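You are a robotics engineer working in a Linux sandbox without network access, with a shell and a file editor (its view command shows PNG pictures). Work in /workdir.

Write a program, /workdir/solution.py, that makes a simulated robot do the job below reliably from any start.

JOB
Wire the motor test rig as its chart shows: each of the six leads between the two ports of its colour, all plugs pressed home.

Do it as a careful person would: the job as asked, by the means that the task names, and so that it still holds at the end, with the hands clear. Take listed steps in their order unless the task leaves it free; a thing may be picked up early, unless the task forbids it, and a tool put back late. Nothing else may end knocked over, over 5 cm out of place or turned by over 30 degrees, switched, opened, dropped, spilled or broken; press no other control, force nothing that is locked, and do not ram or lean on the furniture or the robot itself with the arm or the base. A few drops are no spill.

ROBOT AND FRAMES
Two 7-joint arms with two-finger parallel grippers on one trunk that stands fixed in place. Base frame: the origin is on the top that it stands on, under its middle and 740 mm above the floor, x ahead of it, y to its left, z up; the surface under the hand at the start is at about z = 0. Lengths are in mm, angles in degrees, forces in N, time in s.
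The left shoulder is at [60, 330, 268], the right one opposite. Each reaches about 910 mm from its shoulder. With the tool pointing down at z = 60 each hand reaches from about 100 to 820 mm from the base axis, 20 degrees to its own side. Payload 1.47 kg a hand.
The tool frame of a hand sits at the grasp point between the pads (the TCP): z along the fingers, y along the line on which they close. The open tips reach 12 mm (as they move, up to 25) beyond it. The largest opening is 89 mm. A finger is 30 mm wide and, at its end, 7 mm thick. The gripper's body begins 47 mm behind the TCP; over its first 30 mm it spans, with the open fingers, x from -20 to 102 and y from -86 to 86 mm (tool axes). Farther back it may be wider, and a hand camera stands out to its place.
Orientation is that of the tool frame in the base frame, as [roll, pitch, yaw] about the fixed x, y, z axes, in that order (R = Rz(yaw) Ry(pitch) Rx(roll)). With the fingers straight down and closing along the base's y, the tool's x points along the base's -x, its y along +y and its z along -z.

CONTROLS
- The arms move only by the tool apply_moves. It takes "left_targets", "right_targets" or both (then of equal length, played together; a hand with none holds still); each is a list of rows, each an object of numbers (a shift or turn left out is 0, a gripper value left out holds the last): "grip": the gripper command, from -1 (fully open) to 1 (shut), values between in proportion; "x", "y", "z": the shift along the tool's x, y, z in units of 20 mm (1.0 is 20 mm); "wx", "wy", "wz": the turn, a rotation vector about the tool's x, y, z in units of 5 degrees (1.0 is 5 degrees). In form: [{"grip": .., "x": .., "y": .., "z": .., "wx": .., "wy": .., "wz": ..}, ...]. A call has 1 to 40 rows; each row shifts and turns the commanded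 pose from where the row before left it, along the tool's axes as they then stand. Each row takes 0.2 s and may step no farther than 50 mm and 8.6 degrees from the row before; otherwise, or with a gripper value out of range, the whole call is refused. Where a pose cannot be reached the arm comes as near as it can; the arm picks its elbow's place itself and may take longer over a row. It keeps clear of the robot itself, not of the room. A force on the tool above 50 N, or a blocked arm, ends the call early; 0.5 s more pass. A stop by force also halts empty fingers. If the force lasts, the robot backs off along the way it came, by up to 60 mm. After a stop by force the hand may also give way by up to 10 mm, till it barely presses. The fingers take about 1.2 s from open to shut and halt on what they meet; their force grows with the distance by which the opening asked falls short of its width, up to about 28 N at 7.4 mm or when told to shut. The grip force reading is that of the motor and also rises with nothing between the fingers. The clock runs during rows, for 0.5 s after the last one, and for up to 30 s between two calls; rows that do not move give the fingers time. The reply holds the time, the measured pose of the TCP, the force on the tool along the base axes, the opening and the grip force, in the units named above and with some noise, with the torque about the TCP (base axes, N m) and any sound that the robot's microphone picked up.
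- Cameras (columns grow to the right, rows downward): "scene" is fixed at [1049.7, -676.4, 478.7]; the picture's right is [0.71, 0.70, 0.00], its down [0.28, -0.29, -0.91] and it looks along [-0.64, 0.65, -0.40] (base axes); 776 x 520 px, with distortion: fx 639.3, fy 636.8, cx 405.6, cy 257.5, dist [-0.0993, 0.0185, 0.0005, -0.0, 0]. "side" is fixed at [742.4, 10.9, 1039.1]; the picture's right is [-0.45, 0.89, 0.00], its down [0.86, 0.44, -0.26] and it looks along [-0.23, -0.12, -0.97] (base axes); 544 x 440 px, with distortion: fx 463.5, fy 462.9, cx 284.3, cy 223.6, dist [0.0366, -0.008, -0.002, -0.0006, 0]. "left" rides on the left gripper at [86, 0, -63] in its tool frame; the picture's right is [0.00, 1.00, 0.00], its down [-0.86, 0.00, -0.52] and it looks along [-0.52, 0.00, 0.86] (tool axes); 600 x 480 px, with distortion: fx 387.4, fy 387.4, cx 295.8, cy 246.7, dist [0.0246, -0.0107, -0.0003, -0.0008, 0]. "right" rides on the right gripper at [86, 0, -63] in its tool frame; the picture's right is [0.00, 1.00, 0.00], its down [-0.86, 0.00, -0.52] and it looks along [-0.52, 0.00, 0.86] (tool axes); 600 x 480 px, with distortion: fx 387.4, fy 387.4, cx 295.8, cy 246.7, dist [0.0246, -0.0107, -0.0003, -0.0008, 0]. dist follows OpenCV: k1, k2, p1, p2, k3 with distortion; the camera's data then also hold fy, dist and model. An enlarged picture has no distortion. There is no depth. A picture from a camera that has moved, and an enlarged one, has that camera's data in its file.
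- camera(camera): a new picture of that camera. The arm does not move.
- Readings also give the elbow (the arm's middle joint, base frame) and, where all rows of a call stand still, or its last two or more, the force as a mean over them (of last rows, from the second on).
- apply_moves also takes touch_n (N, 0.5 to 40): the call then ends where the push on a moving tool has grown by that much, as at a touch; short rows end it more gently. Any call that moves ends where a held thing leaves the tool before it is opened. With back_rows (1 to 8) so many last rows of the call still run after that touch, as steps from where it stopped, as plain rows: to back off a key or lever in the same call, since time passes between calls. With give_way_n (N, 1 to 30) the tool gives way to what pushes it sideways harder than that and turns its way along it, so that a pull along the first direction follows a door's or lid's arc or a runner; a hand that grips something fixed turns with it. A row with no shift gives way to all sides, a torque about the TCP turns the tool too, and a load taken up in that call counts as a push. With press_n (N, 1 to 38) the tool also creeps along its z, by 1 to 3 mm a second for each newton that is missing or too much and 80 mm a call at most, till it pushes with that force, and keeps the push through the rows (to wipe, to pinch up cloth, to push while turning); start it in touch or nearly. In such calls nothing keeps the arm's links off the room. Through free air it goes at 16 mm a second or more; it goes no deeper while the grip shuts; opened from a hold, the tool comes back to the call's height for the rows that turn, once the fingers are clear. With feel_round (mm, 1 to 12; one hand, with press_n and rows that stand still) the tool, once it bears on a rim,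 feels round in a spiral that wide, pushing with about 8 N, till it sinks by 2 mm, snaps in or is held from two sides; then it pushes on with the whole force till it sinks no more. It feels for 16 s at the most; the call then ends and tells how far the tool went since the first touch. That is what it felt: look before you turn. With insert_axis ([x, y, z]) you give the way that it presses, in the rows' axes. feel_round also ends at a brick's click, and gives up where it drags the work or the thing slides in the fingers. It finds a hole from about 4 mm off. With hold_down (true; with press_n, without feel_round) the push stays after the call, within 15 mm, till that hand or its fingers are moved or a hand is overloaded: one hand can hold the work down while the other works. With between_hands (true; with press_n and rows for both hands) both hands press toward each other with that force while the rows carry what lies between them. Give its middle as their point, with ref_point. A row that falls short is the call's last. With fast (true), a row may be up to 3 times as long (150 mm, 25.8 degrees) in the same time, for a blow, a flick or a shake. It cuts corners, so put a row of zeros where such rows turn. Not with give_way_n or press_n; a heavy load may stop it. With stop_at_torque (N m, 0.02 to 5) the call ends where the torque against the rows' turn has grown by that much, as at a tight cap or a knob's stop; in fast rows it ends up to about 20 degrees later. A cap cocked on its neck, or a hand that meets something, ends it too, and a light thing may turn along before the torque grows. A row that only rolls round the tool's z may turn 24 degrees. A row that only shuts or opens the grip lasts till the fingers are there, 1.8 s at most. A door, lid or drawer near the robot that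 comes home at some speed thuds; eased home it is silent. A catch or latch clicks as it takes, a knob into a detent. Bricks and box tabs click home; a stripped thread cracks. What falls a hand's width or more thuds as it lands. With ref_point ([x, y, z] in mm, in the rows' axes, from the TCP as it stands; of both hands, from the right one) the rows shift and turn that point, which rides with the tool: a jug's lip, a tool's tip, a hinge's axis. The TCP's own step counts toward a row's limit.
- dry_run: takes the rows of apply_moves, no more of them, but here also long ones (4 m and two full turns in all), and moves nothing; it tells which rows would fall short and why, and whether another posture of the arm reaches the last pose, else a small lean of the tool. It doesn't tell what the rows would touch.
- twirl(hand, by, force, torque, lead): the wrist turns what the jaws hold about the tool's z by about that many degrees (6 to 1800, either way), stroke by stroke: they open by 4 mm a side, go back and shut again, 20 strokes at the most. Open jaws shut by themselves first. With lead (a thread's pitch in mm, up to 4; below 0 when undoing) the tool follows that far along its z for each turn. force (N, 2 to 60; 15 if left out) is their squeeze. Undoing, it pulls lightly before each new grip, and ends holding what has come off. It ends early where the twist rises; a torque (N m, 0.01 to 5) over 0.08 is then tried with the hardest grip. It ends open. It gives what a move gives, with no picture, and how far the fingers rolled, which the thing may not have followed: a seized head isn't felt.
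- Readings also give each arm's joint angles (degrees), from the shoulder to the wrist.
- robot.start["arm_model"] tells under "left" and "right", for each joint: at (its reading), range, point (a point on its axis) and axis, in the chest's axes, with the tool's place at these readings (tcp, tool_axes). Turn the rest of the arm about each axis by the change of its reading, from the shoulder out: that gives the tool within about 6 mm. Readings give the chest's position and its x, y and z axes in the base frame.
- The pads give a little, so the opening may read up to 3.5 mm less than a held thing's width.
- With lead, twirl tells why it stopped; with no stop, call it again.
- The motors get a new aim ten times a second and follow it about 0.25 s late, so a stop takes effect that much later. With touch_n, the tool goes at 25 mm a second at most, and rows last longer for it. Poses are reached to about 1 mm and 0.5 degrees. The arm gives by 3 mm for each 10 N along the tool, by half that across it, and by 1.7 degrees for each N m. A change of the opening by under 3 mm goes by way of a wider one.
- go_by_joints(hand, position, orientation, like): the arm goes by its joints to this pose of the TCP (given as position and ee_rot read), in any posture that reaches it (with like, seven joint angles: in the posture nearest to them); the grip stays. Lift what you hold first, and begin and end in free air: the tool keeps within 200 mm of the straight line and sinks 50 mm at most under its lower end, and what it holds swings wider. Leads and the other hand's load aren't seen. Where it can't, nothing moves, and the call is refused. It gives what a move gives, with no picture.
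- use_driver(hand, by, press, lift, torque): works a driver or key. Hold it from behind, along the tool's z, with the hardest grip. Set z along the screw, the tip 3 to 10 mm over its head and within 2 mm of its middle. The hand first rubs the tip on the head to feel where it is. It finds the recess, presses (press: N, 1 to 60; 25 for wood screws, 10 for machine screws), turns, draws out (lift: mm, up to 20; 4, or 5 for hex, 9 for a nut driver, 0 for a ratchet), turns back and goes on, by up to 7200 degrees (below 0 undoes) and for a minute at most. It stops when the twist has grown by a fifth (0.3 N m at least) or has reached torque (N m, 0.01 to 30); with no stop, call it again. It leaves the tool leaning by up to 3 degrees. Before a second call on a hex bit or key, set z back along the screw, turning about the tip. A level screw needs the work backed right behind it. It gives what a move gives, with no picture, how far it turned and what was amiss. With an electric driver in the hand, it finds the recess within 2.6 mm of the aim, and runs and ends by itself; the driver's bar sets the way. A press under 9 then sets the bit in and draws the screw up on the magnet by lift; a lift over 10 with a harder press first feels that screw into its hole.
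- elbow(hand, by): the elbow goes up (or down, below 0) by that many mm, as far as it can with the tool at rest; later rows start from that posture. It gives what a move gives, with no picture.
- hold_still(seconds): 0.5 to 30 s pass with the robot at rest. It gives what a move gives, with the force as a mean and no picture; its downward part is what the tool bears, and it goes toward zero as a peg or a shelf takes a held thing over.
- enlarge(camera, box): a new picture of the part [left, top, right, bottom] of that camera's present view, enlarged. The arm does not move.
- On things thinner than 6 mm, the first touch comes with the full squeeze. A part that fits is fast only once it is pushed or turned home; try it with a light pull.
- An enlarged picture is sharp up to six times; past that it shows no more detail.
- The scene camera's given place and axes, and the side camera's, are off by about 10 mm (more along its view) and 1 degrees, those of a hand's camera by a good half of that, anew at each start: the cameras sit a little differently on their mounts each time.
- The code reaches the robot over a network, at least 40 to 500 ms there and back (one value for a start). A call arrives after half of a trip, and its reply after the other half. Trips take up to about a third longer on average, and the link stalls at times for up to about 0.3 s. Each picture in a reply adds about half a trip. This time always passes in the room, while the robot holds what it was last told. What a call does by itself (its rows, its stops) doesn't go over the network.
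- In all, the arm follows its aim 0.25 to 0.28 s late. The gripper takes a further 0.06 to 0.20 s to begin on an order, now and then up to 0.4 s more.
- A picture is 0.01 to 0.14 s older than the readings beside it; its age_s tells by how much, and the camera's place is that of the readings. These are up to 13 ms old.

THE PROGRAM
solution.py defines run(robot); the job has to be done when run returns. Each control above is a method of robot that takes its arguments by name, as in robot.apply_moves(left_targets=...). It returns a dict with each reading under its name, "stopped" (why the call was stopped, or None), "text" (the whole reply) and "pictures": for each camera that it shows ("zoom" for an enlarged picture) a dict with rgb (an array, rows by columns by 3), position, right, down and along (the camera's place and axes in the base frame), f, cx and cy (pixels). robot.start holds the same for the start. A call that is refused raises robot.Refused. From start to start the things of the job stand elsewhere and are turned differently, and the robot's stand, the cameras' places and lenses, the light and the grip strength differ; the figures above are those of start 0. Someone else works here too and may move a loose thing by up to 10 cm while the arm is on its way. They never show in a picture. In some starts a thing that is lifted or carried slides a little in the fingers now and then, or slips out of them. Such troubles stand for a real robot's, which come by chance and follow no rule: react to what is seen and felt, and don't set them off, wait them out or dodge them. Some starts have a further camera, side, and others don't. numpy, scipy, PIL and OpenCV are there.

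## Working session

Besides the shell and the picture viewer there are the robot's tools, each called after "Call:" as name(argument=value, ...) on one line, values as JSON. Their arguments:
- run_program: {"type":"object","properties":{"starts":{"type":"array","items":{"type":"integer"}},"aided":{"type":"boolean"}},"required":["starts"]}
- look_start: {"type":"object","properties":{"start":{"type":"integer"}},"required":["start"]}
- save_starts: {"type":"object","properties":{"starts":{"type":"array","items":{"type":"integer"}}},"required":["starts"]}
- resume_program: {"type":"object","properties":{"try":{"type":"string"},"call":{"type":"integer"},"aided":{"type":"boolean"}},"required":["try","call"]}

Start 0 reads:
time: 0.0
left_position: [386.5, 63.6, 286.1]
left_ee_rot: [180.0, 0.0, 180.0]
left_force: [0.1, 0.5, -0.6]
left_ft_torque: [0.01, 0.01, -0.01]
left_gripper_width: 88.5
left_grip_force: 0.0
left_joint angles: [33.4, -11.1, 5.3, 119.1, 1.1, 71.9, -141.7]
left_elbow: [55.3, 327.8, 566.2]
right_position: [367.3, -281.6, 318.8]
right_ee_rot: [-179.9, 0.1, 180.0]
right_force: [-0.3, -0.4, 0.5]
right_ft_torque: [0.0, 0.0, 0.04]
right_gripper_width: 88.6
right_grip_force: 0.0
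right_joint angles: [70.7, -49.2, -40.3, 129.9, -29.4, 91.3, -139.0]
right_elbow: [27.7, -522.2, 488.3]
chest position: [-0.1, 0.0, 268.0]
chest axes: [[1.0, -0.0002, 0.0], [0.0002, 1.0, 0.0], [0.0, 0.0, 1.0]]
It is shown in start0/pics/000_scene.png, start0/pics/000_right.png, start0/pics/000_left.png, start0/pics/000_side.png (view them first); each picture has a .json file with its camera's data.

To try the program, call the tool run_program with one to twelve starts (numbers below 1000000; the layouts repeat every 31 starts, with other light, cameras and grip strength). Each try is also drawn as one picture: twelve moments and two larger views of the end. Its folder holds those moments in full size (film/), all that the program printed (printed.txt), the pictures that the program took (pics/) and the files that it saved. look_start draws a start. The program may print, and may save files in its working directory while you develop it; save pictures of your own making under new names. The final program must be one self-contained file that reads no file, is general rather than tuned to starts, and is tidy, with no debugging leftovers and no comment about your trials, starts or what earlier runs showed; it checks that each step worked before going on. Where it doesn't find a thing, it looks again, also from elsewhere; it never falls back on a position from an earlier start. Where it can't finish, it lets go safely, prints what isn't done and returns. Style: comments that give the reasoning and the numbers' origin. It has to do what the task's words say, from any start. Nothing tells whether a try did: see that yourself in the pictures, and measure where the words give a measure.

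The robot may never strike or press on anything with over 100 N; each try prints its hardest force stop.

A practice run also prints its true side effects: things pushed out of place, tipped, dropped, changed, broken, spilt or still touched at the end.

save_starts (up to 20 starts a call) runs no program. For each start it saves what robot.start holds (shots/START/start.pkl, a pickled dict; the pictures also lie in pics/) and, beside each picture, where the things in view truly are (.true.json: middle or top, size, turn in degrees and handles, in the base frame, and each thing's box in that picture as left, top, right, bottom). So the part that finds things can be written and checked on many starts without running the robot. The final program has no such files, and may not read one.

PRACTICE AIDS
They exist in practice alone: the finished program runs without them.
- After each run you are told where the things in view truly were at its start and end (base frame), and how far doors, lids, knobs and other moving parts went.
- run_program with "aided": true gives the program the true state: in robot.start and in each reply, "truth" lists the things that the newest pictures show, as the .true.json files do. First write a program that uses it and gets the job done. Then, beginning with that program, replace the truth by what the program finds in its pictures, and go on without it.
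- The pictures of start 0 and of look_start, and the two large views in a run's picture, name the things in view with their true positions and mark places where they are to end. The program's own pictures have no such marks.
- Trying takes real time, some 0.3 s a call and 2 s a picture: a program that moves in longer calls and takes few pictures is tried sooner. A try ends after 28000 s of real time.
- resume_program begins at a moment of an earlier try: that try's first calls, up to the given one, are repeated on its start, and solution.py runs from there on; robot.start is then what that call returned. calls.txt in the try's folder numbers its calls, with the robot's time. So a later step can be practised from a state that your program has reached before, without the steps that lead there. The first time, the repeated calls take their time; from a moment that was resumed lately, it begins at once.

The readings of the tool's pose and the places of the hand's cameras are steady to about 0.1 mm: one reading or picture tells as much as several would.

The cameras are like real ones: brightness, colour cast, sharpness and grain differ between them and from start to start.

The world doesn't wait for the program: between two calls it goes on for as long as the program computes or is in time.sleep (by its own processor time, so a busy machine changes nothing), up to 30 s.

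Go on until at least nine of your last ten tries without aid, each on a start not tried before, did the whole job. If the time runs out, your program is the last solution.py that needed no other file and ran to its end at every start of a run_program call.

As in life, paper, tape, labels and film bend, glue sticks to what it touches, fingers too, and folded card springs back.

```bash
cd /workdir; ls -laR . | head -50; nproc; free -g; python3 -c "import cv2, numpy, scipy; print(cv2.__version__, numpy.__version__, scipy.__version__)"
```

```text
.:
total 16
drwxr-xr-x  4 agent agent 4096 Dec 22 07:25 .
drwxr-xr-x 22 root  root  4096 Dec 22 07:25 ..
drwxr-xr-x  2 agent agent 4096 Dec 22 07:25 pics
drwxr-xr-x  3 agent agent 4096 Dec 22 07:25 start0

./pics:
total 8
drwxr-xr-x 2 agent agent 4096 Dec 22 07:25 .
drwxr-xr-x 4 agent agent 4096 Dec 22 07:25 ..

./start0:
total 12
drwxr-xr-x 3 agent agent 4096 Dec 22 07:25 .
drwxr-xr-x 4 agent agent 4096 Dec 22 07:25 ..
drwxr-xr-x 2 agent agent 4096 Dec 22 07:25 pics

./start0/pics:
total 1572
drwxr-xr-x 2 agent agent   4096 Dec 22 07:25 .
drwxr-xr-x 3 agent agent   4096 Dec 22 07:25 ..
-rw-r--r-- 1 agent agent    273 Jan  1  1970 000_left.json
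-rw-r--r-- 1 agent agent 338272 Jan  1  1970 000_left.png
-rw-r--r-- 1 agent agent    275 Jan  1  1970 000_right.json
-rw-r--r-- 1 agent agent 337779 Jan  1  1970 000_right.png
-rw-r--r-- 1 agent agent    271 Jan  1  1970 000_scene.json
-rw-r--r-- 1 agent agent 546487 Jan  1  1970 000_scene.png
-rw-r--r-- 1 agent agent    272 Jan  1  1970 000_side.json
-rw-r--r-- 1 agent agent 355350 Jan  1  1970 000_side.png
2
               total        used        free      shared  buff/cache   available
Mem:               3           0           3           0           0           3
Swap:              0           0           0
4.12.0 2.3.5 1.16.1
```

View /workdir/start0/pics/000_scene.png

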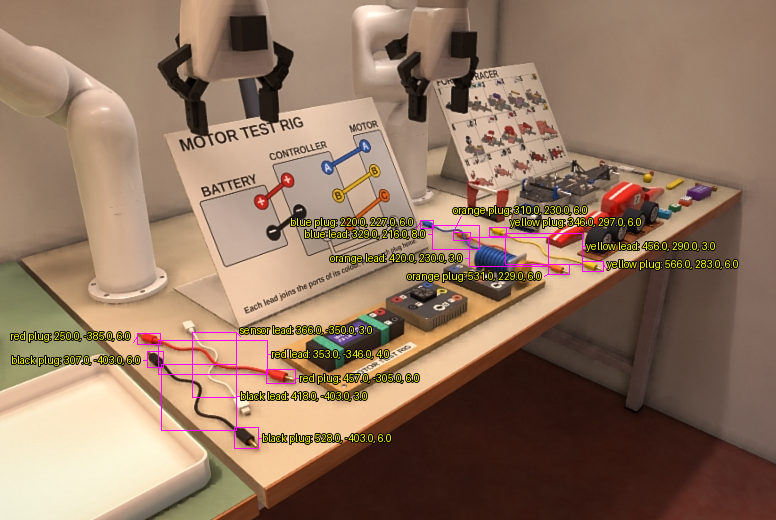

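View /workdir/start0/pics/000_right.png

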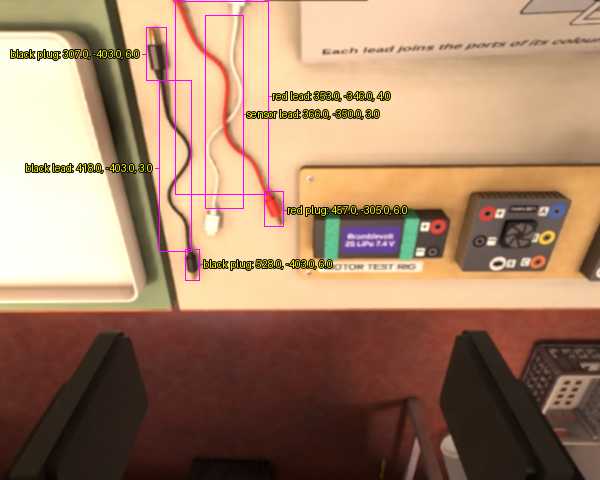

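View /workdir/start0/pics/000_left.png

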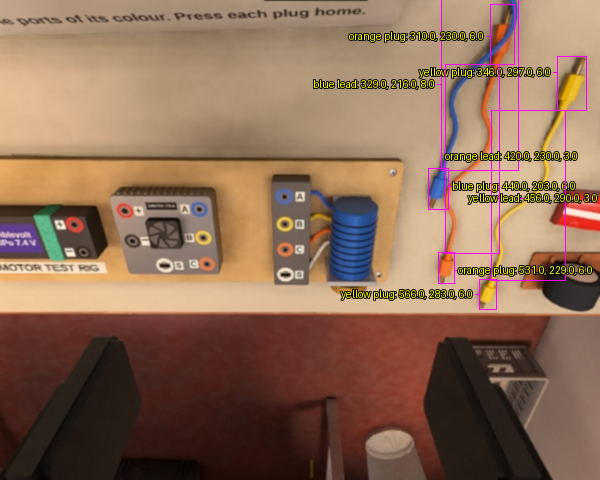

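View /workdir/start0/pics/000_side.png

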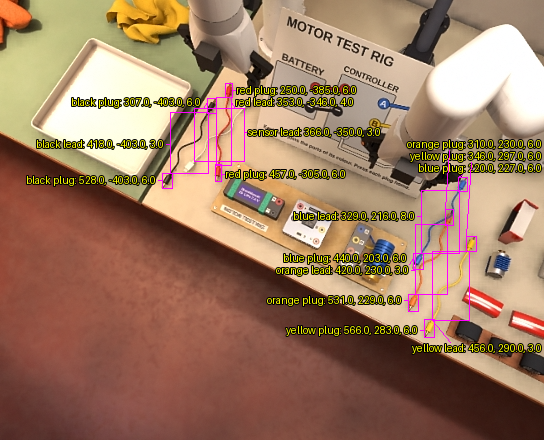

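Call:
save_starts(starts=[0,1,2,3,4,5,6,7,8,9,10,11,12,13,14,15,16,17,18,19])

```text
shots/0: start.pkl, pics/000_scene.true.json, pics/000_right.true.json, pics/000_left.true.json, pics/000_side.true.json
shots/1: start.pkl, pics/000_scene.true.json, pics/000_right.true.json, pics/000_left.true.json, pics/000_side.true.json
shots/2: start.pkl, pics/000_scene.true.json, pics/000_right.true.json, pics/000_left.true.json, pics/000_side.true.json
shots/3: start.pkl, pics/000_scene.true.json, pics/000_right.true.json, pics/000_left.true.json, pics/000_side.true.json
shots/4: start.pkl, pics/000_scene.true.json, pics/000_right.true.json, pics/000_left.true.json, pics/000_side.true.json
shots/5: start.pkl, pics/000_scene.true.json, pics/000_right.true.json, pics/000_left.true.json, pics/000_side.true.json
shots/6: start.pkl, pics/000_scene.true.json, pics/000_right.true.json, pics/000_left.true.json, pics/000_side.true.json
shots/7: start.pkl, pics/000_scene.true.json, pics/000_right.true.json, pics/000_left.true.json, pics/000_side.true.json
shots/8: start.pkl, pics/000_scene.true.json, pics/000_right.true.json, pics/000_left.true.json, pics/000_side.true.json
shots/9: start.pkl, pics/000_scene.true.json, pics/000_right.true.json, pics/000_left.true.json, pics/000_side.true.json
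shots/10: start.pkl, pics/000_scene.true.json, pics/000_right.true.json, pics/000_left.true.json, pics/000_side.true.json
shots/11: start.pkl, pics/000_scene.true.json, pics/000_right.true.json, pics/000_left.true.json, pics/000_side.true.json
shots/12: start.pkl, pics/000_scene.true.json, pics/000_right.true.json, pics/000_left.true.json, pics/000_side.true.json
shots/13: start.pkl, pics/000_scene.true.json, pics/000_right.true.json, pics/000_left.true.json, pics/000_side.true.json
shots/14: start.pkl, pics/000_scene.true.json, pics/000_right.true.json, pics/000_left.true.json, pics/000_side.true.json
shots/15: start.pkl, pics/000_scene.true.json, pics/000_right.true.json, pics/000_left.true.json, pics/000_side.true.json
shots/16: start.pkl, pics/000_scene.true.json, pics/000_right.true.json, pics/000_left.true.json, pics/000_side.true.json
shots/17: start.pkl, pics/000_scene.true.json, pics/000_right.true.json, pics/000_left.true.json, pics/000_side.true.json
shots/18: start.pkl, pics/000_scene.true.json, pics/000_right.true.json, pics/000_left.true.json, pics/000_side.true.json
shots/19: start.pkl, pics/000_scene.true.json, pics/000_right.true.json, pics/000_left.true.json, pics/000_side.true.json
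```

```bash
cd /workdir; cat start0/pics/*.json; ls -R shots | head -40
```

```text
{"position": [299.9, 63.2, 349.2], "right": [0.0013, 1.0, -0.0006], "down": [0.8557, -0.0007, 0.5175], "along": [0.5175, -0.0012, -0.8557], "f": 387.4, "cx": 295.8, "cy": 246.7, "fy": 387.4, "dist": [0.0246, -0.0107, -0.0003, -0.0008, 0], "model": "radial", "age_s": 0.031}{"position": [281.3, -281.6, 382.9], "right": [0.0016, 1.0, -0.0014], "down": [0.8553, -0.0006, 0.5181], "along": [0.5181, -0.0021, -0.8553], "f": 387.4, "cx": 295.8, "cy": 246.7, "fy": 387.4, "dist": [0.0246, -0.0107, -0.0003, -0.0008, 0], "model": "radial", "age_s": 0.027}{"position": [1049.7, -676.4, 478.7], "right": [0.7099, 0.7044, 0.0], "down": [0.285, -0.2872, -0.9145], "along": [-0.6441, 0.6492, -0.4046], "f": 639.3, "cx": 405.6, "cy": 257.5, "fy": 636.8, "dist": [-0.0993, 0.0185, 0.0005, -0.0, 0], "model": "radial", "age_s": 0.091}{"position": [742.4, 10.9, 1039.1], "right": [-0.4523, 0.8919, 0.0], "down": [0.8621, 0.4372, -0.2562], "along": [-0.2285, -0.1159, -0.9666], "f": 463.5, "cx": 284.3, "cy": 223.6, "fy": 462.9, "dist": [0.0366, -0.008, -0.002, -0.0006, 0], "model": "radial", "age_s": 0.08}shots:
0
1
10
11
12
13
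14
15
16
17
18
19
2
3
4
5
6
7
8
9

shots/0:
pics
start.pkl

shots/0/pics:
000_left.json
000_left.png
000_left.true.json
000_right.json
000_right.png
000_right.true.json
000_scene.json
000_scene.png
000_scene.true.json
000_side.json
000_side.png
000_side.true.json
```

```bash
cd /workdir; cat shots/0/pics/000_scene.true.json; echo; cat shots/0/pics/000_left.true.json; echo; python3 -c "
import pickle
s=pickle.load(open('shots/0/start.pkl','rb'))
for k,v in s.items():
    if k=='pictures':
        for c,p in v.items(): print(c,{a:(b if a!='rgb' else b.shape) for a,b in p.items()})
    else: print(k,':',v)
"
```

```text
{"time_s": 0.0, "things": [{"name": "red lead", "centre": [353.0, -346.0, 4.0], "corners": [[439.0, -311.0, 6.0], [439.0, -311.0, 6.0], [267.0, -379.0, 6.0], [267.0, -379.0, 6.0]], "top_z": 6.0, "box": [158, 340, 267, 374]}, {"name": "red plug", "centre": [457.0, -305.0, 6.0], "size": [12.0, 12.0, 41.0], "yaw": -70.0, "tilt": 90, "foot_top_z": [0.0, 13.0], "box": [266, 369, 295, 383]}, {"name": "red plug", "centre": [250.0, -385.0, 6.0], "size": [12.0, 12.0, 41.0], "yaw": 110.0, "tilt": 90, "foot_top_z": [0.0, 12.0], "box": [137, 333, 160, 344]}, {"name": "black lead", "centre": [418.0, -403.0, 3.0], "corners": [[510.0, -403.0, 6.0], [326.0, -403.0, 6.0], [326.0, -403.0, 6.0], [510.0, -403.0, 6.0]], "top_z": 6.0, "box": [161, 364, 236, 430]}, {"name": "black plug", "centre": [528.0, -403.0, 6.0], "size": [12.0, 12.0, 41.0], "yaw": -90.0, "tilt": 90, "foot_top_z": [0.0, 12.0], "box": [234, 427, 258, 448]}, {"name": "black plug", "centre": [307.0, -403.0, 6.0], "size": [12.0, 12.0, 41.0], "yaw": 90.0, "tilt": 90, "foot_top_z": [0.0, 12.0], "box": [147, 351, 163, 367]}, {"name": "blue lead", "centre": [329.0, 216.0, 8.0], "corners": [[421.0, 205.0, 6.0], [238.0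, 225.0, 6.0], [238.0, 225.0, 6.0], [421.0, 205.0, 6.0]], "top_z": 15.0, "box": [432, 225, 479, 249]}, {"name": "blue plug", "centre": [440.0, 203.0, 6.0], "size": [12.0, 12.0, 41.0], "yaw": -96.0, "tilt": 90, "foot_top_z": [0.0, 12.0]}, {"name": "blue plug", "centre": [220.0, 227.0, 6.0], "size": [12.0, 12.0, 41.0], "yaw": 84.0, "tilt": 90, "foot_top_z": [0.0, 12.0], "box": [420, 220, 433, 228]}, {"name": "yellow lead", "centre": [456.0, 290.0, 3.0], "corners": [[548.0, 284.0, 6.0], [364.0, 296.0, 6.0], [364.0, 296.0, 6.0], [548.0, 284.0, 6.0]], "top_z": 6.0, "box": [505, 233, 582, 264]}, {"name": "yellow plug", "centre": [566.0, 283.0, 6.0], "size": [12.0, 12.0, 41.0], "yaw": -94.0, "tilt": 90, "foot_top_z": [0.0, 12.0], "box": [582, 261, 603, 271]}, {"name": "yellow plug", "centre": [346.0, 297.0, 6.0], "size": [12.0, 12.0, 41.0], "yaw": 86.0, "tilt": 90, "foot_top_z": [0.0, 12.0], "box": [489, 227, 506, 236]}, {"name": "orange lead", "centre": [420.0, 230.0, 3.0], "corners": [[512.0, 230.0, 6.0], [328.0, 230.0, 6.0], [328.0, 230.0, 6.0], [512.0, 230.0, 6.0]], "top_z": 6.0, "box": [469, 237, 548, 266]}, {"name": "orange plug", "centre": [531.0, 229.0, 6.0], "size": [12.0, 12.0, 41.0], "yaw": -90.0, "tilt": 90, "foot_top_z": [0.0, 12.0], "box": [548, 264, 569, 274]}, {"name": "orange plug", "centre": [310.0, 230.0, 6.0], "size": [12.0, 12.0, 41.0], "yaw": 90.0, "tilt": 90, "foot_top_z": [0.0, 12.0], "box": [453, 232, 470, 240]}, {"name": "sensor lead", "centre": [366.0, -350.0, 3.0], "corners": [[456.0, -370.0, 5.0], [277.0, -331.0, 5.0], [277.0, -331.0, 5.0], [456.0, -370.0, 5.0]], "top_z": 5.0, "box": [192, 332, 236, 397]}]}
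{"time_s": 0.0, "things": [{"name": "red lead", "centre": [353.0, -346.0, 4.0], "corners": [[439.0, -311.0, 6.0], [439.0, -311.0, 6.0], [267.0, -379.0, 6.0], [267.0, -379.0, 6.0]], "top_z": 6.0}, {"name": "red plug", "centre": [457.0, -305.0, 6.0], "size": [12.0, 12.0, 41.0], "yaw": -70.0, "tilt": 90, "foot_top_z": [0.0, 13.0]}, {"name": "red plug", "centre": [250.0, -385.0, 6.0], "size": [12.0, 12.0, 41.0], "yaw": 110.0, "tilt": 90, "foot_top_z": [0.0, 12.0]}, {"name": "black lead", "centre": [418.0, -403.0, 3.0], "corners": [[510.0, -403.0, 6.0], [326.0, -403.0, 6.0], [326.0, -403.0, 6.0], [510.0, -403.0, 6.0]], "top_z": 6.0}, {"name": "black plug", "centre": [528.0, -403.0, 6.0], "size": [12.0, 12.0, 41.0], "yaw": -90.0, "tilt": 90, "foot_top_z": [0.0, 12.0]}, {"name": "black plug", "centre": [307.0, -403.0, 6.0], "size": [12.0, 12.0, 41.0], "yaw": 90.0, "tilt": 90, "foot_top_z": [0.0, 12.0]}, {"name": "blue lead", "centre": [329.0, 216.0, 8.0], "corners": [[421.0, 205.0, 6.0], [238.0, 225.0, 6.0], [238.0, 225.0, 6.0], [421.0, 205.0, 6.0]], "top_z": 15.0, "box": [441, -1, 518, 170]}, {"name": "blue plug", "centre": [440.0, 203.0, 6.0], "size": [12.0, 12.0, 41.0], "yaw": -96.0, "tilt": 90, "foot_top_z": [0.0, 12.0], "box": [428, 168, 448, 209]}, {"name": "blue plug", "centre": [220.0, 227.0, 6.0], "size": [12.0, 12.0, 41.0], "yaw": 84.0, "tilt": 90, "foot_top_z": [0.0, 12.0]}, {"name": "yellow lead", "centre": [456.0, 290.0, 3.0], "corners": [[548.0, 284.0, 6.0], [364.0, 296.0, 6.0], [364.0, 296.0, 6.0], [548.0, 284.0, 6.0]], "top_z": 6.0, "box": [491, 110, 565, 280]}, {"name": "yellow plug", "centre": [566.0, 283.0, 6.0], "size": [12.0, 12.0, 41.0], "yaw": -94.0, "tilt": 90, "foot_top_z": [0.0, 12.0], "box": [479, 279, 496, 309]}, {"name": "yellow plug", "centre": [346.0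, 297.0, 6.0], "size": [12.0, 12.0, 41.0], "yaw": 86.0, "tilt": 90, "foot_top_z": [0.0, 12.0], "box": [557, 56, 586, 110]}, {"name": "orange lead", "centre": [420.0, 230.0, 3.0], "corners": [[512.0, 230.0, 6.0], [328.0, 230.0, 6.0], [328.0, 230.0, 6.0], [512.0, 230.0, 6.0]], "top_z": 6.0, "box": [445, 64, 499, 253]}, {"name": "orange plug", "centre": [531.0, 229.0, 6.0], "size": [12.0, 12.0, 41.0], "yaw": -90.0, "tilt": 90, "foot_top_z": [0.0, 12.0], "box": [438, 252, 454, 283]}, {"name": "orange plug", "centre": [310.0, 230.0, 6.0], "size": [12.0, 12.0, 41.0], "yaw": 90.0, "tilt": 90, "foot_top_z": [0.0, 12.0], "box": [490, 4, 514, 64]}, {"name": "sensor lead", "centre": [366.0, -350.0, 3.0], "corners": [[456.0, -370.0, 5.0], [277.0, -331.0, 5.0], [277.0, -331.0, 5.0], [456.0, -370.0, 5.0]], "top_z": 5.0}]}
stopped : None
text : time: 0.0
left_position: [386.5, 63.6, 286.1]
left_ee_rot: [180.0, 0.0, 180.0]
left_force: [0.1, 0.5, -0.6]
left_ft_torque: [0.01, 0.01, -0.01]
left_gripper_width: 88.5
left_grip_force: 0.0
left_joint angles: [33.4, -11.1, 5.3, 119.1, 1.1, 71.9, -141.7]
left_elbow: [55.3, 327.8, 566.2]
right_position: [367.3, -281.6, 318.8]
right_ee_rot: [-179.9, 0.1, 180.0]
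right_force: [-0.3, -0.4, 0.5]
right_ft_torque: [0.0, 0.0, 0.04]
right_gripper_width: 88.6
right_grip_force: 0.0
right_joint angles: [70.7, -49.2, -40.3, 129.9, -29.4, 91.3, -139.0]
right_elbow: [27.7, -522.2, 488.3]
chest position: [-0.1, 0.0, 268.0]
chest axes: [[1.0, -0.0002, 0.0], [0.0002, 1.0, 0.0], [0.0, 0.0, 1.0]]
time : 0.0
left_position : [386.5, 63.6, 286.1]
left_ee_rot : [180.0, 0.0, 180.0]
left_force : [0.1, 0.5, -0.6]
left_ft_torque : [0.01, 0.01, -0.01]
left_gripper_width : 88.5
left_grip_force : 0.0
left_joint angles : [33.4, -11.1, 5.3, 119.1, 1.1, 71.9, -141.7]
left_elbow : [55.3, 327.8, 566.2]
right_position : [367.3, -281.6, 318.8]
right_ee_rot : [-179.9, 0.1, 180.0]
right_force : [-0.3, -0.4, 0.5]
right_ft_torque : [0.0, 0.0, 0.04]
right_gripper_width : 88.6
right_grip_force : 0.0
right_joint angles : [70.7, -49.2, -40.3, 129.9, -29.4, 91.3, -139.0]
right_elbow : [27.7, -522.2, 488.3]
chest position : [-0.1, 0.0, 268.0]
chest axes : [[1.0, -0.0002, 0.0], [0.0002, 1.0, 0.0], [0.0, 0.0, 1.0]]
scene {'position': array([1049.7, -676.4,  478.7]), 'right': array([0.7099, 0.7044, 0.    ]), 'down': array([ 0.285 , -0.2872, -0.9145]), 'along': array([-0.6441,  0.6492, -0.4046]), 'f': 639.3, 'cx': 405.6, 'cy': 257.5, 'fy': 636.8, 'dist': array([-0.0993,  0.0185,  0.0005, -0.    ,  0.    ]), 'model': 'radial', 'age_s': 0.091, 'rgb': (520, 776, 3)}
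right {'position': array([ 281.3, -281.6,  382.9]), 'right': array([ 0.0016,  1.    , -0.0014]), 'down': array([ 8.553e-01, -6.000e-04,  5.181e-01]), 'along': array([ 0.5181, -0.0021, -0.8553]), 'f': 387.4, 'cx': 295.8, 'cy': 246.7, 'fy': 387.4, 'dist': array([ 0.0246, -0.0107, -0.0003, -0.0008,  0.    ]), 'model': 'radial', 'age_s': 0.027, 'rgb': (480, 600, 3)}
left {'position': array([299.9,  63.2, 349.2]), 'right': array([ 1.3e-03,  1.0e+00, -6.0e-04]), 'down': array([ 8.557e-01, -7.000e-04,  5.175e-01]), 'along': array([ 0.5175, -0.0012, -0.8557]), 'f': 387.4, 'cx': 295.8, 'cy': 246.7, 'fy': 387.4, 'dist': array([ 0.0246, -0.0107, -0.0003, -0.0008,  0.    ]), 'model': 'radial', 'age_s': 0.031, 'rgb': (480, 600, 3)}
side {'position': array([ 742.4,   10.9, 1039.1]), 'right': array([-0.4523,  0.8919,  0.    ]), 'down': array([ 0.8621,  0.4372, -0.2562]), 'along': array([-0.2285, -0.1159, -0.9666]), 'f': 463.5, 'cx': 284.3, 'cy': 223.6, 'fy': 462.9, 'dist': array([ 0.0366, -0.008 , -0.002 , -0.0006,  0.    ]), 'model': 'radial', 'age_s': 0.08, 'rgb': (440, 544, 3)}
arm_model : {'left': {'at': [33.37, -11.1, 5.34, 119.13, 1.07, 71.88, -141.72], 'range': [[-175.0, 175.0], [-116.0, 118.0], [-175.0, 175.0], [-3.0, 181.0], [-175.0, 175.0], [-95.0, 178.0], [-175.0, 175.0]], 'point': [[60.0, 330.0, 0.0], [60.0, 330.0, 0.0], [12.9, 361.0, 287.6], [53.0, 328.7, 297.6], [326.6, 111.0, 265.1], [326.6, 111.0, 265.1], [386.3, 63.9, 168.1]], 'axis': [[0.0, 0.0, -1.0], [0.5501, 0.8351, 0.0], [0.1608, -0.1059, -0.9813], [0.624, 0.7812, 0.0179], [-0.7463, 0.589, 0.3101], [0.6195, 0.785, 0.0001], [-0.0008, 0.0004, 1.0]], 'slides': [False, False, False, False, False, False, False], 'tcp': [386.4, 63.8, 18.3], 'tool_axes': [[-1.0, 0.0, -0.0008], [0.0, 1.0, -0.0004], [0.0008, -0.0004, -1.0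]]}, 'right': {'at': [70.67, -49.19, -40.27, 129.9, -29.4, 91.35, -139.04], 'range': [[-175.0, 175.0], [-116.0, 118.0], [-175.0, 175.0], [-3.0, 181.0], [-175.0, 175.0], [-95.0, 178.0], [-175.0, 175.0]], 'point': [[60.0, -330.0, 0.0], [60.0, -330.0, 0.0], [-13.4, -539.3, 191.5], [27.3, -525.8, 221.9], [309.6, -331.1, 297.6], [309.6, -331.1, 297.6], [367.1, -281.5, 200.6]], 'axis': [[0.0, 0.0, 1.0], [-0.9436, 0.331, 0.0], [-0.2505, -0.7142, 0.6536], [-0.5802, 0.6512, 0.4892], [0.7552, 0.655, 0.0238], [-0.6552, 0.7555, -0.0018], [0.0014, -0.0011, -1.0]], 'slides': [False, False, False, False, False, False, False], 'tcp': [367.3, -281.6, 50.8], 'tool_axes': [[-1.0, 0.0004, -0.0014], [0.0004, 1.0, -0.0011], [0.0014, -0.0011, -1.0]]}}
```

Call:
save_starts(starts=[20,21,22,23,24,25,26,27,28,29,30])

```text
shots/20: start.pkl, pics/000_scene.true.json, pics/000_right.true.json, pics/000_left.true.json, pics/000_side.true.json
shots/21: start.pkl, pics/000_scene.true.json, pics/000_right.true.json, pics/000_left.true.json, pics/000_side.true.json
shots/22: start.pkl, pics/000_scene.true.json, pics/000_right.true.json, pics/000_left.true.json, pics/000_side.true.json
shots/23: start.pkl, pics/000_scene.true.json, pics/000_right.true.json, pics/000_left.true.json, pics/000_side.true.json
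shots/24: start.pkl, pics/000_scene.true.json, pics/000_right.true.json, pics/000_left.true.json, pics/000_side.true.json
shots/25: start.pkl, pics/000_scene.true.json, pics/000_right.true.json, pics/000_left.true.json, pics/000_side.true.json
shots/26: start.pkl, pics/000_scene.true.json, pics/000_right.true.json, pics/000_left.true.json, pics/000_side.true.json
shots/27: start.pkl, pics/000_scene.true.json, pics/000_right.true.json, pics/000_left.true.json, pics/000_side.true.json
shots/28: start.pkl, pics/000_scene.true.json, pics/000_right.true.json, pics/000_left.true.json, pics/000_side.true.json
shots/29: start.pkl, pics/000_scene.true.json, pics/000_right.true.json, pics/000_left.true.json, pics/000_side.true.json
shots/30: start.pkl, pics/000_scene.true.json, pics/000_right.true.json, pics/000_left.true.json, pics/000_side.true.json
```

```bash
cd /workdir; mkdir -p v; cat > mont.py <<'E'
import pickle,numpy as np,cv2,sys
def mont(ims,cols,w=None):
    h0=max(i.shape[0] for i in ims); w0=max(i.shape[1] for i in ims)
    rows=(len(ims)+cols-1)//cols
    M=np.zeros((rows*h0,cols*w0,3),np.uint8)
    for k,i in enumerate(ims):
        r,c=divmod(k,cols); M[r*h0:r*h0+i.shape[0],c*w0:c*w0+i.shape[1]]=i
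    if w: M=cv2.resize(M,(w,int(M.shape[0]*w/M.shape[1])),interpolation=cv2.INTER_AREA)
    return M
if __name__=='__main__':
    for name,rng in (('a',range(1,10)),('b',range(10,19))):
        ims=[]
        for s in rng:
            d=pickle.load(open(f'shots/{s}/start.pkl','rb'))
            im=d['pictures']['scene']['rgb'][:,:,::-1].copy()
            cv2.putText(im,str(s),(10,30),0,1,(0,255,0),2); ims.append(im)
        cv2.imwrite(f'v/scene_{name}.png',mont(ims,3,2000))
E
python3 mont.py
python3 - <<'E'
import pickle,json,glob
for s in range(31):
    d=pickle.load(open(f'/workdir/shots/{s}/start.pkl','rb'))
    th={}
    for f in glob.glob(f'/workdir/shots/{s}/pics/*.true.json'):
        for t in json.load(open(f))['things']:
            th[(t['name'],tuple(t['centre']))]=t
    print(s,list(d['pictures']),d['left_position'],d['right_position'],d['chest position'], d['left_ee_rot'])
    print('   ',' '.join(f"{k[0].split()[0][:3]}({k[1][0]:.0f},{k[1][1]:.0f},{k[1][2]:.0f};{t.get('yaw',0):.0f})" for k,t in sorted(th.items()) if 'plug' in k[0] or 'sensor' in k[0]), {k[0] for k in th if 'plug' not in k[0] and 'lead' not in k[0]})
E
```

```text
0 ['scene', 'right', 'left', 'side'] [386.5, 63.6, 286.1] [367.3, -281.6, 318.8] [-0.1, 0.0, 268.0] [180.0, 0.0, 180.0]
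    bla(307,-403,6;90) bla(528,-403,6;-90) blu(220,227,6;84) blu(440,203,6;-96) ora(310,230,6;90) ora(531,229,6;-90) red(250,-385,6;110) red(457,-305,6;-70) sen(366,-350,3;0) yel(346,297,6;86) yel(566,283,6;-94) set()
1 ['scene', 'right', 'left', 'side'] [446.8, 120.2, 275.9] [454.7, -303.8, 278.3] [0.1, 0.2, 268.0] [-180.0, 0.0, 180.0]
    bla(244,-340,6;88) bla(465,-346,6;-92) blu(184,270,6;91) blu(405,272,6;-89) ora(258,322,6;86) ora(479,303,6;-95) red(295,-263,6;86) red(516,-278,6;-94) sen(342,-304,3;0) yel(171,335,6;86) yel(392,320,6;-92) set()
2 ['scene', 'right', 'left', 'side'] [376.9, 106.7, 297.2] [377.7, -266.9, 328.5] [0.1, -0.1, 267.8] [180.0, 0.0, -180.0]
    bla(168,-315,6;80) bla(386,-353,6;-100) blu(224,263,6;92) blu(445,270,6;-88) ora(225,303,6;91) ora(446,308,6;-89) red(293,-242,6;81) red(512,-276,6;-99) sen(296,-286,3;0) yel(277,347,6;90) yel(498,349,6;-90) set()
3 ['scene', 'right', 'left', 'side'] [389.1, 43.3, 336.5] [372.9, -274.2, 342.5] [-0.0, -0.0, 268.0] [-180.0, 0.0, 180.0]
    bla(277,-402,6;90) bla(498,-402,6;-90) blu(193,202,6;86) blu(413,185,6;-94) ora(176,253,6;94) ora(397,267,6;-86) red(187,-330,6;90) red(408,-330,6;-90) sen(395,-363,3;0) yel(275,297,6;90) yel(496,297,6;-90) set()
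4 ['scene', 'right', 'left', 'side'] [368.8, 131.3, 316.6] [383.9, -258.3, 292.9] [0.0, -0.1, 268.0] [-180.0, 0.0, -180.0]
    bla(290,-352,6;92) bla(511,-346,6;-88) blu(229,264,6;88) blu(449,255,6;-91) ora(296,285,6;76) ora(510,229,6;-104) red(182,-317,6;106) red(394,-254,6;-74) sen(408,-285,3;0) yel(259,345,6;90) yel(480,347,6;-90) set()
5 ['scene', 'right', 'left', 'side'] [384.0, 75.7, 287.1] [404.4, -225.2, 333.5] [-0.0, 0.0, 267.9] [180.0, 0.0, 180.0]
    bla(256,-358,6;92) bla(477,-344,6;-87) blu(264,264,6;85) blu(484,244,6;-95) ora(267,301,6;84) ora(487,276,6;-96) red(226,-248,6;87) red(447,-259,6;-93) sen(301,-331,3;0) yel(244,362,6;85) yel(464,343,6;-95) set()
6 ['scene', 'right', 'left', 'side'] [435.9, 155.1, 292.7] [370.4, -277.4, 339.2] [0.0, 0.2, 268.1] [-180.0, 0.0, 180.0]
    bla(337,-354,6;90) bla(558,-355,6;-90) blu(278,247,6;93) blu(499,258,6;-87) ora(296,298,6;93) ora(516,308,6;-87) red(195,-284,6;100) red(413,-247,6;-80) sen(343,-322,3;0) yel(244,341,6;90) yel(465,340,6;-90) set()
7 ['scene', 'right', 'left', 'side'] [390.0, 35.3, 305.4] [375.6, -269.6, 307.1] [-0.0, -0.0, 268.0] [180.0, 0.0, 180.0]
    bla(303,-392,6;88) bla(524,-400,6;-92) blu(323,203,6;87) blu(543,192,6;-93) ora(230,231,6;90) ora(451,232,6;-90) red(287,-325,6;90) red(508,-325,6;-90) sen(442,-361,3;0) yel(346,305,6;85) yel(566,286,6;-95) set()
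8 ['scene', 'right', 'left', 'side'] [373.5, 117.8, 311.5] [346.4, -182.8, 339.2] [-0.0, 0.0, 268.0] [-180.0, 0.0, -180.0]
    bla(307,-353,6;90) bla(528,-353,6;-90) blu(314,262,6;88) blu(535,254,6;-92) ora(285,292,6;88) ora(506,283,6;-92) red(176,-252,6;95) red(396,-234,6;-85) sen(336,-276,3;0) yel(208,250,6;118) yel(403,355,6;-62) set()
9 ['scene', 'right', 'left', 'side'] [385.6, 67.5, 329.0] [380.7, -263.2, 305.3] [-0.0, -0.1, 267.9] [180.0, 0.0, 180.0]
    bla(302,-342,6;87) bla(523,-355,6;-93) blu(237,281,6;87) blu(458,269,6;-93) ora(330,287,6;83) ora(549,261,6;-97) red(245,-278,6;87) red(466,-291,6;-93) sen(422,-295,2;0) yel(341,346,6;86) yel(562,333,6;-94) set()
10 ['scene', 'right', 'left', 'side'] [482.9, 93.1, 330.9] [367.1, -281.7, 336.7] [-0.0, 0.1, 268.1] [-180.0, 0.0, -180.0]
    bla(244,-397,6;91) bla(465,-394,6;-89) blu(233,206,6;86) blu(454,192,6;-94) ora(191,279,6;80) ora(409,240,6;-100) red(226,-305,6;86) red(445,-326,6;-94) sen(371,-314,3;0) yel(286,298,6;89) yel(507,294,6;-91) set()
11 ['scene', 'right', 'left', 'side'] [438.1, 149.1, 286.7] [346.2, -182.9, 364.9] [-0.1, 0.1, 267.8] [180.0, 0.0, -180.0]
    bla(254,-347,6;91) bla(475,-342,6;-89) blu(415,250,6;-95) ora(264,293,6;99) ora(482,327,6;-81) red(228,-261,6;89) red(449,-266,6;-91) sen(385,-304,3;0) whi(492,-309,5;-93) yel(206,366,6;81) yel(424,330,6;-99) set()
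12 ['scene', 'right', 'left', 'side'] [450.8, 105.1, 259.4] [413.2, -208.2, 267.3] [0.0, -0.1, 268.1] [-180.0, 0.0, -180.0]
    bla(205,-317,6;82) bla(424,-347,6;-98) blu(282,254,6;88) blu(503,247,6;-92) ora(262,303,6;90) ora(483,302,6;-90) red(265,-271,6;91) red(486,-266,6;-89) sen(393,-313,3;0) yel(194,290,6;101) yel(411,333,6;-79) set()
13 ['scene', 'right', 'left', 'side'] [378.0, 102.4, 324.6] [399.2, -234.2, 303.4] [-0.1, 0.1, 268.1] [180.0, 0.0, 180.0]
    bla(257,-353,6;90) bla(478,-353,6;-90) blu(246,260,6;87) blu(467,247,6;-93) ora(271,294,6;93) ora(491,306,6;-87) red(256,-263,6;89) red(477,-266,6;-91) sen(334,-310,3;0) yel(269,354,6;88) yel(490,345,6;-92) set()
14 ['scene', 'right', 'left', 'side'] [318.9, 31.0, 365.8] [417.3, -333.4, 274.5] [-0.0, 0.1, 268.0] [180.0, 0.0, 180.0]
    bla(304,-403,6;91) bla(525,-401,6;-89) blu(296,207,6;82) blu(514,175,6;-98) ora(344,248,6;87) ora(565,235,6;-93) red(304,-280,6;78) red(520,-325,6;-102) sen(434,-362,3;0) yel(326,305,6;88) yel(547,296,6;-92) set()
15 ['scene', 'right', 'left', 'side'] [318.5, 34.4, 369.0] [414.0, -351.4, 312.8] [0.0, -0.1, 268.0] [180.0, 0.0, -180.0]
    bla(257,-403,6;90) bla(479,-403,6;-90) blu(196,214,6;92) blu(416,222,6;-88) ora(263,258,6;87) ora(484,247,6;-93) red(215,-308,6;92) red(435,-299,6;-88) sen(315,-355,3;0) yel(287,298,6;65) yel(487,204,6;-115) set()
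16 ['scene', 'right', 'left', 'side'] [461.9, 31.7, 358.1] [389.3, -340.7, 279.8] [0.1, -0.0, 267.9] [180.0, 0.1, -180.0]
    bla(307,-403,6;90) bla(528,-403,6;-90) blu(246,234,6;84) blu(466,210,6;-96) ora(337,245,7;95) ora(558,264,6;-87) red(343,-312,6;86) red(564,-329,6;-94) sen(419,-354,3;0) yel(222,268,6;90) yel(444,270,6;-90) set()
17 ['scene', 'right', 'left', 'side'] [389.4, 43.4, 287.0] [382.5, -260.6, 312.9] [-0.2, 0.0, 267.9] [-180.0, 0.0, -180.0]
    bla(279,-406,6;94) bla(500,-391,6;-86) blu(329,191,6;86) blu(550,177,6;-94) ora(228,273,6;79) ora(445,229,6;-101) red(269,-320,6;97) red(488,-293,6;-83) sen(402,-355,3;0) yel(308,293,6;90) yel(529,293,6;-90) set()
18 ['scene', 'right', 'left', 'side'] [388.6, 47.3, 310.8] [371.3, -276.7, 303.3] [-0.0, 0.3, 268.1] [-180.0, 0.0, 180.0]
    bla(227,-390,6;90) bla(448,-389,6;-90) blu(406,212,6;-80) ora(260,271,6;78) ora(477,227,6;-102) red(271,-309,6;93) red(492,-297,6;-87) sen(278,-328,3;0) whi(383,-345,5;-100) yel(282,311,6;83) yel(501,284,6;-97) set()
19 ['scene', 'right', 'left', 'side'] [504.8, 32.8, 316.4] [374.5, -271.9, 365.9] [0.0, -0.0, 268.2] [179.9, 0.1, -180.0]
    bla(305,-405,6;94) bla(525,-391,6;-86) blu(242,263,6;71) blu(451,193,6;-109) ora(301,242,6;88) ora(522,233,6;-92) red(302,-330,6;97) red(521,-303,6;-83) sen(345,-373,3;0) yel(324,284,6;94) yel(544,298,6;-86) set()
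20 ['scene', 'right', 'left', 'side'] [319.0, 31.7, 369.1] [450.7, -335.8, 287.3] [0.2, 0.0, 267.9] [180.0, 0.0, 180.0]
    bla(303,-396,6;92) bla(524,-389,6;-88) blu(316,218,6;90) blu(537,219,6;-90) ora(328,263,7;102) ora(546,297,7;-84) red(325,-322,6;88) red(546,-331,6;-92) sen(380,-345,3;0) yel(259,285,6;94) yel(478,310,7;-80) set()
21 ['scene', 'right', 'left', 'side'] [384.4, 74.3, 306.9] [381.1, -262.5, 305.6] [-0.1, 0.2, 267.9] [180.0, 0.0, -180.0]
    bla(309,-395,6;88) bla(530,-402,6;-92) blu(280,185,6;96) blu(500,207,6;-84) ora(330,269,6;95) ora(550,290,6;-85) red(232,-349,6;99) red(450,-313,6;-81) sen(457,-343,3;0) yel(236,312,6;85) yel(457,295,6;-95) set()
22 ['scene', 'right', 'left', 'side'] [526.5, 86.8, 357.5] [383.2, -259.0, 355.0] [-0.0, -0.0, 267.9] [180.0, 0.0, -180.0]
    bla(307,-403,6;90) bla(528,-403,6;-90) blu(272,208,6;93) blu(493,217,6;-87) ora(341,232,6;93) ora(561,242,6;-87) red(255,-368,6;103) red(470,-316,6;-77) sen(418,-346,3;0) yel(261,293,6;87) yel(482,279,6;-93) set()
23 ['scene', 'right', 'left', 'side'] [446.3, 122.6, 273.1] [380.8, -262.4, 339.7] [-0.1, 0.1, 267.9] [180.0, 0.0, -180.0]
    bla(202,-303,6;107) bla(414,-240,6;-73) blu(262,261,6;84) blu(482,237,6;-96) ora(281,318,7;86) ora(501,308,6;-93) red(261,-238,6;86) red(481,-253,6;-94) sen(407,-295,3;0) yel(225,332,6;92) yel(444,336,7;-88) set()
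24 ['scene', 'right', 'left', 'side'] [389.6, 39.9, 332.5] [476.5, -324.5, 272.0] [-0.0, 0.2, 267.9] [-180.0, 0.0, 180.0]
    bla(213,-407,6;93) bla(433,-393,6;-87) blu(290,165,6;96) blu(510,189,6;-84) ora(279,226,6;91) ora(500,228,6;-89) red(248,-324,6;89) red(468,-330,6;-90) sen(411,-320,3;0) yel(150,217,6;79) yel(367,176,6;-101) set()
25 ['scene', 'right', 'left', 'side'] [317.2, 44.8, 368.9] [371.3, -275.8, 338.3] [0.2, 0.1, 268.0] [180.0, 0.0, -180.0]
    bla(254,-374,6;115) bla(455,-287,6;-68) blu(261,194,6;88) blu(481,188,6;-92) ora(322,183,6;109) ora(533,245,6;-73) red(240,-324,6;83) red(461,-335,6;-93) sen(460,-349,3;0) yel(209,298,6;89) yel(430,295,6;-91) set()
26 ['scene', 'right', 'left', 'side'] [385.3, 70.2, 284.8] [404.1, -277.1, 366.6] [-0.1, -0.1, 267.8] [-180.0, 0.0, -180.0]
    bla(209,-341,6;88) bla(429,-347,6;-92) blu(273,268,6;86) blu(493,251,6;-94) ora(293,312,6;83) ora(513,286,6;-97) red(243,-251,6;92) red(464,-243,6;-88) sen(261,-307,3;0) yel(201,353,6;85) yel(421,334,6;-95) set()
27 ['scene', 'right', 'left', 'side'] [480.7, 125.1, 274.9] [340.8, -192.6, 353.2] [-0.1, -0.1, 268.2] [180.0, 0.0, -180.0]
    bla(314,-340,6;87) bla(534,-353,6;-93) blu(278,263,6;92) blu(499,269,6;-88) ora(344,285,6;90) ora(565,285,6;-90) red(240,-322,6;108) red(450,-252,6;-72) sen(428,-235,7;0) yel(301,337,6;91) yel(522,340,6;-89) set()
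28 ['scene', 'right', 'left', 'side'] [375.9, 109.9, 293.2] [418.6, -197.6, 312.5] [-0.0, -0.1, 268.1] [180.0, 0.0, 180.0]
    bla(257,-353,6;90) bla(478,-353,6;-90) blu(250,269,6;83) blu(470,243,6;-97) ora(291,322,6;86) ora(511,308,6;-94) red(197,-274,6;90) red(418,-275,6;-90) sen(403,-293,3;0) yel(172,288,6;104) yel(386,343,6;-76) set()
29 ['scene', 'right', 'left', 'side'] [461.8, 29.6, 358.0] [381.4, -354.2, 368.7] [-0.1, 0.0, 268.1] [-180.0, 0.0, 179.9]
    bla(264,-389,6;88) bla(485,-397,6;-92) blu(268,204,6;90) blu(489,205,6;-90) ora(294,307,6;79) ora(511,264,6;-101) red(255,-310,6;86) red(475,-326,6;-94) sen(432,-363,3;0) yel(193,225,6;113) yel(396,315,6;-65) set()
30 ['scene', 'right', 'left', 'side'] [453.7, 91.3, 265.7] [441.9, -382.7, 265.6] [-0.0, -0.1, 268.0] [180.0, 0.0, -180.0]
    bla(171,-389,6;87) bla(392,-402,6;-93) blu(315,200,6;85) blu(535,180,6;-95) ora(255,227,6;99) ora(473,264,6;-81) red(266,-317,6;96) red(486,-294,6;-84) sen(420,-362,3;0) yel(339,308,6;87) yel(559,295,6;-93) set()
```

View /workdir/v/scene_a.png

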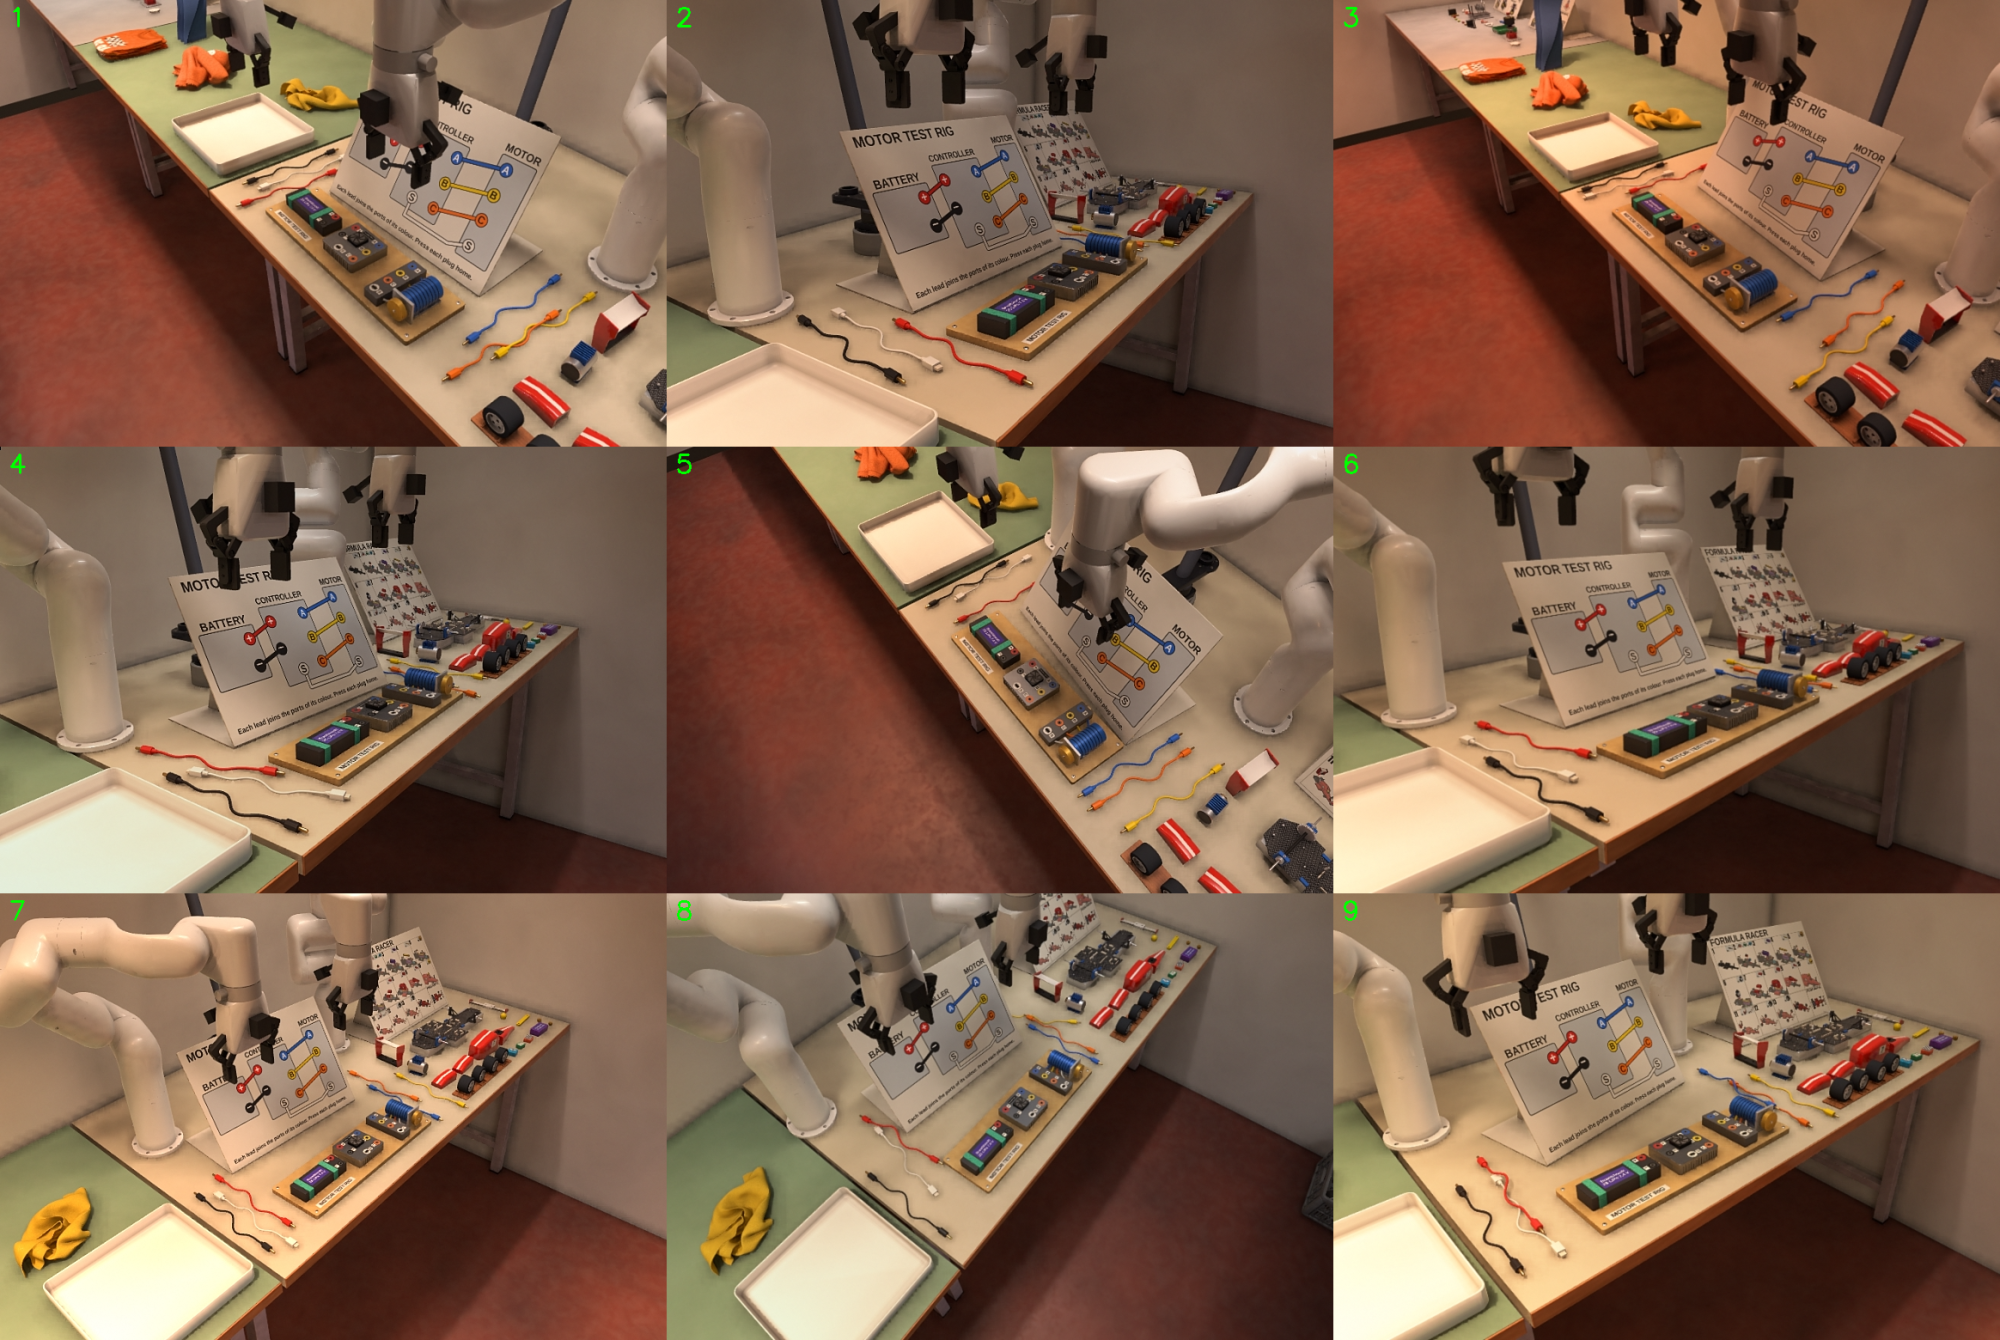

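```bash
cd /workdir; python3 - <<'E'
from mont import *
ims=[]
for s in (1,2,4,8,23,27):
    d=pickle.load(open(f'shots/{s}/start.pkl','rb'))
    for c in ('right','left'):
        im=d['pictures'][c]['rgb'][:330,:,::-1].copy()
        cv2.putText(im,str(s),(10,30),0,1,(0,255,0),2); ims.append(im)
cv2.imwrite('v/a.png',mont(ims,4,2000))
E
```

```text
(no output)
```

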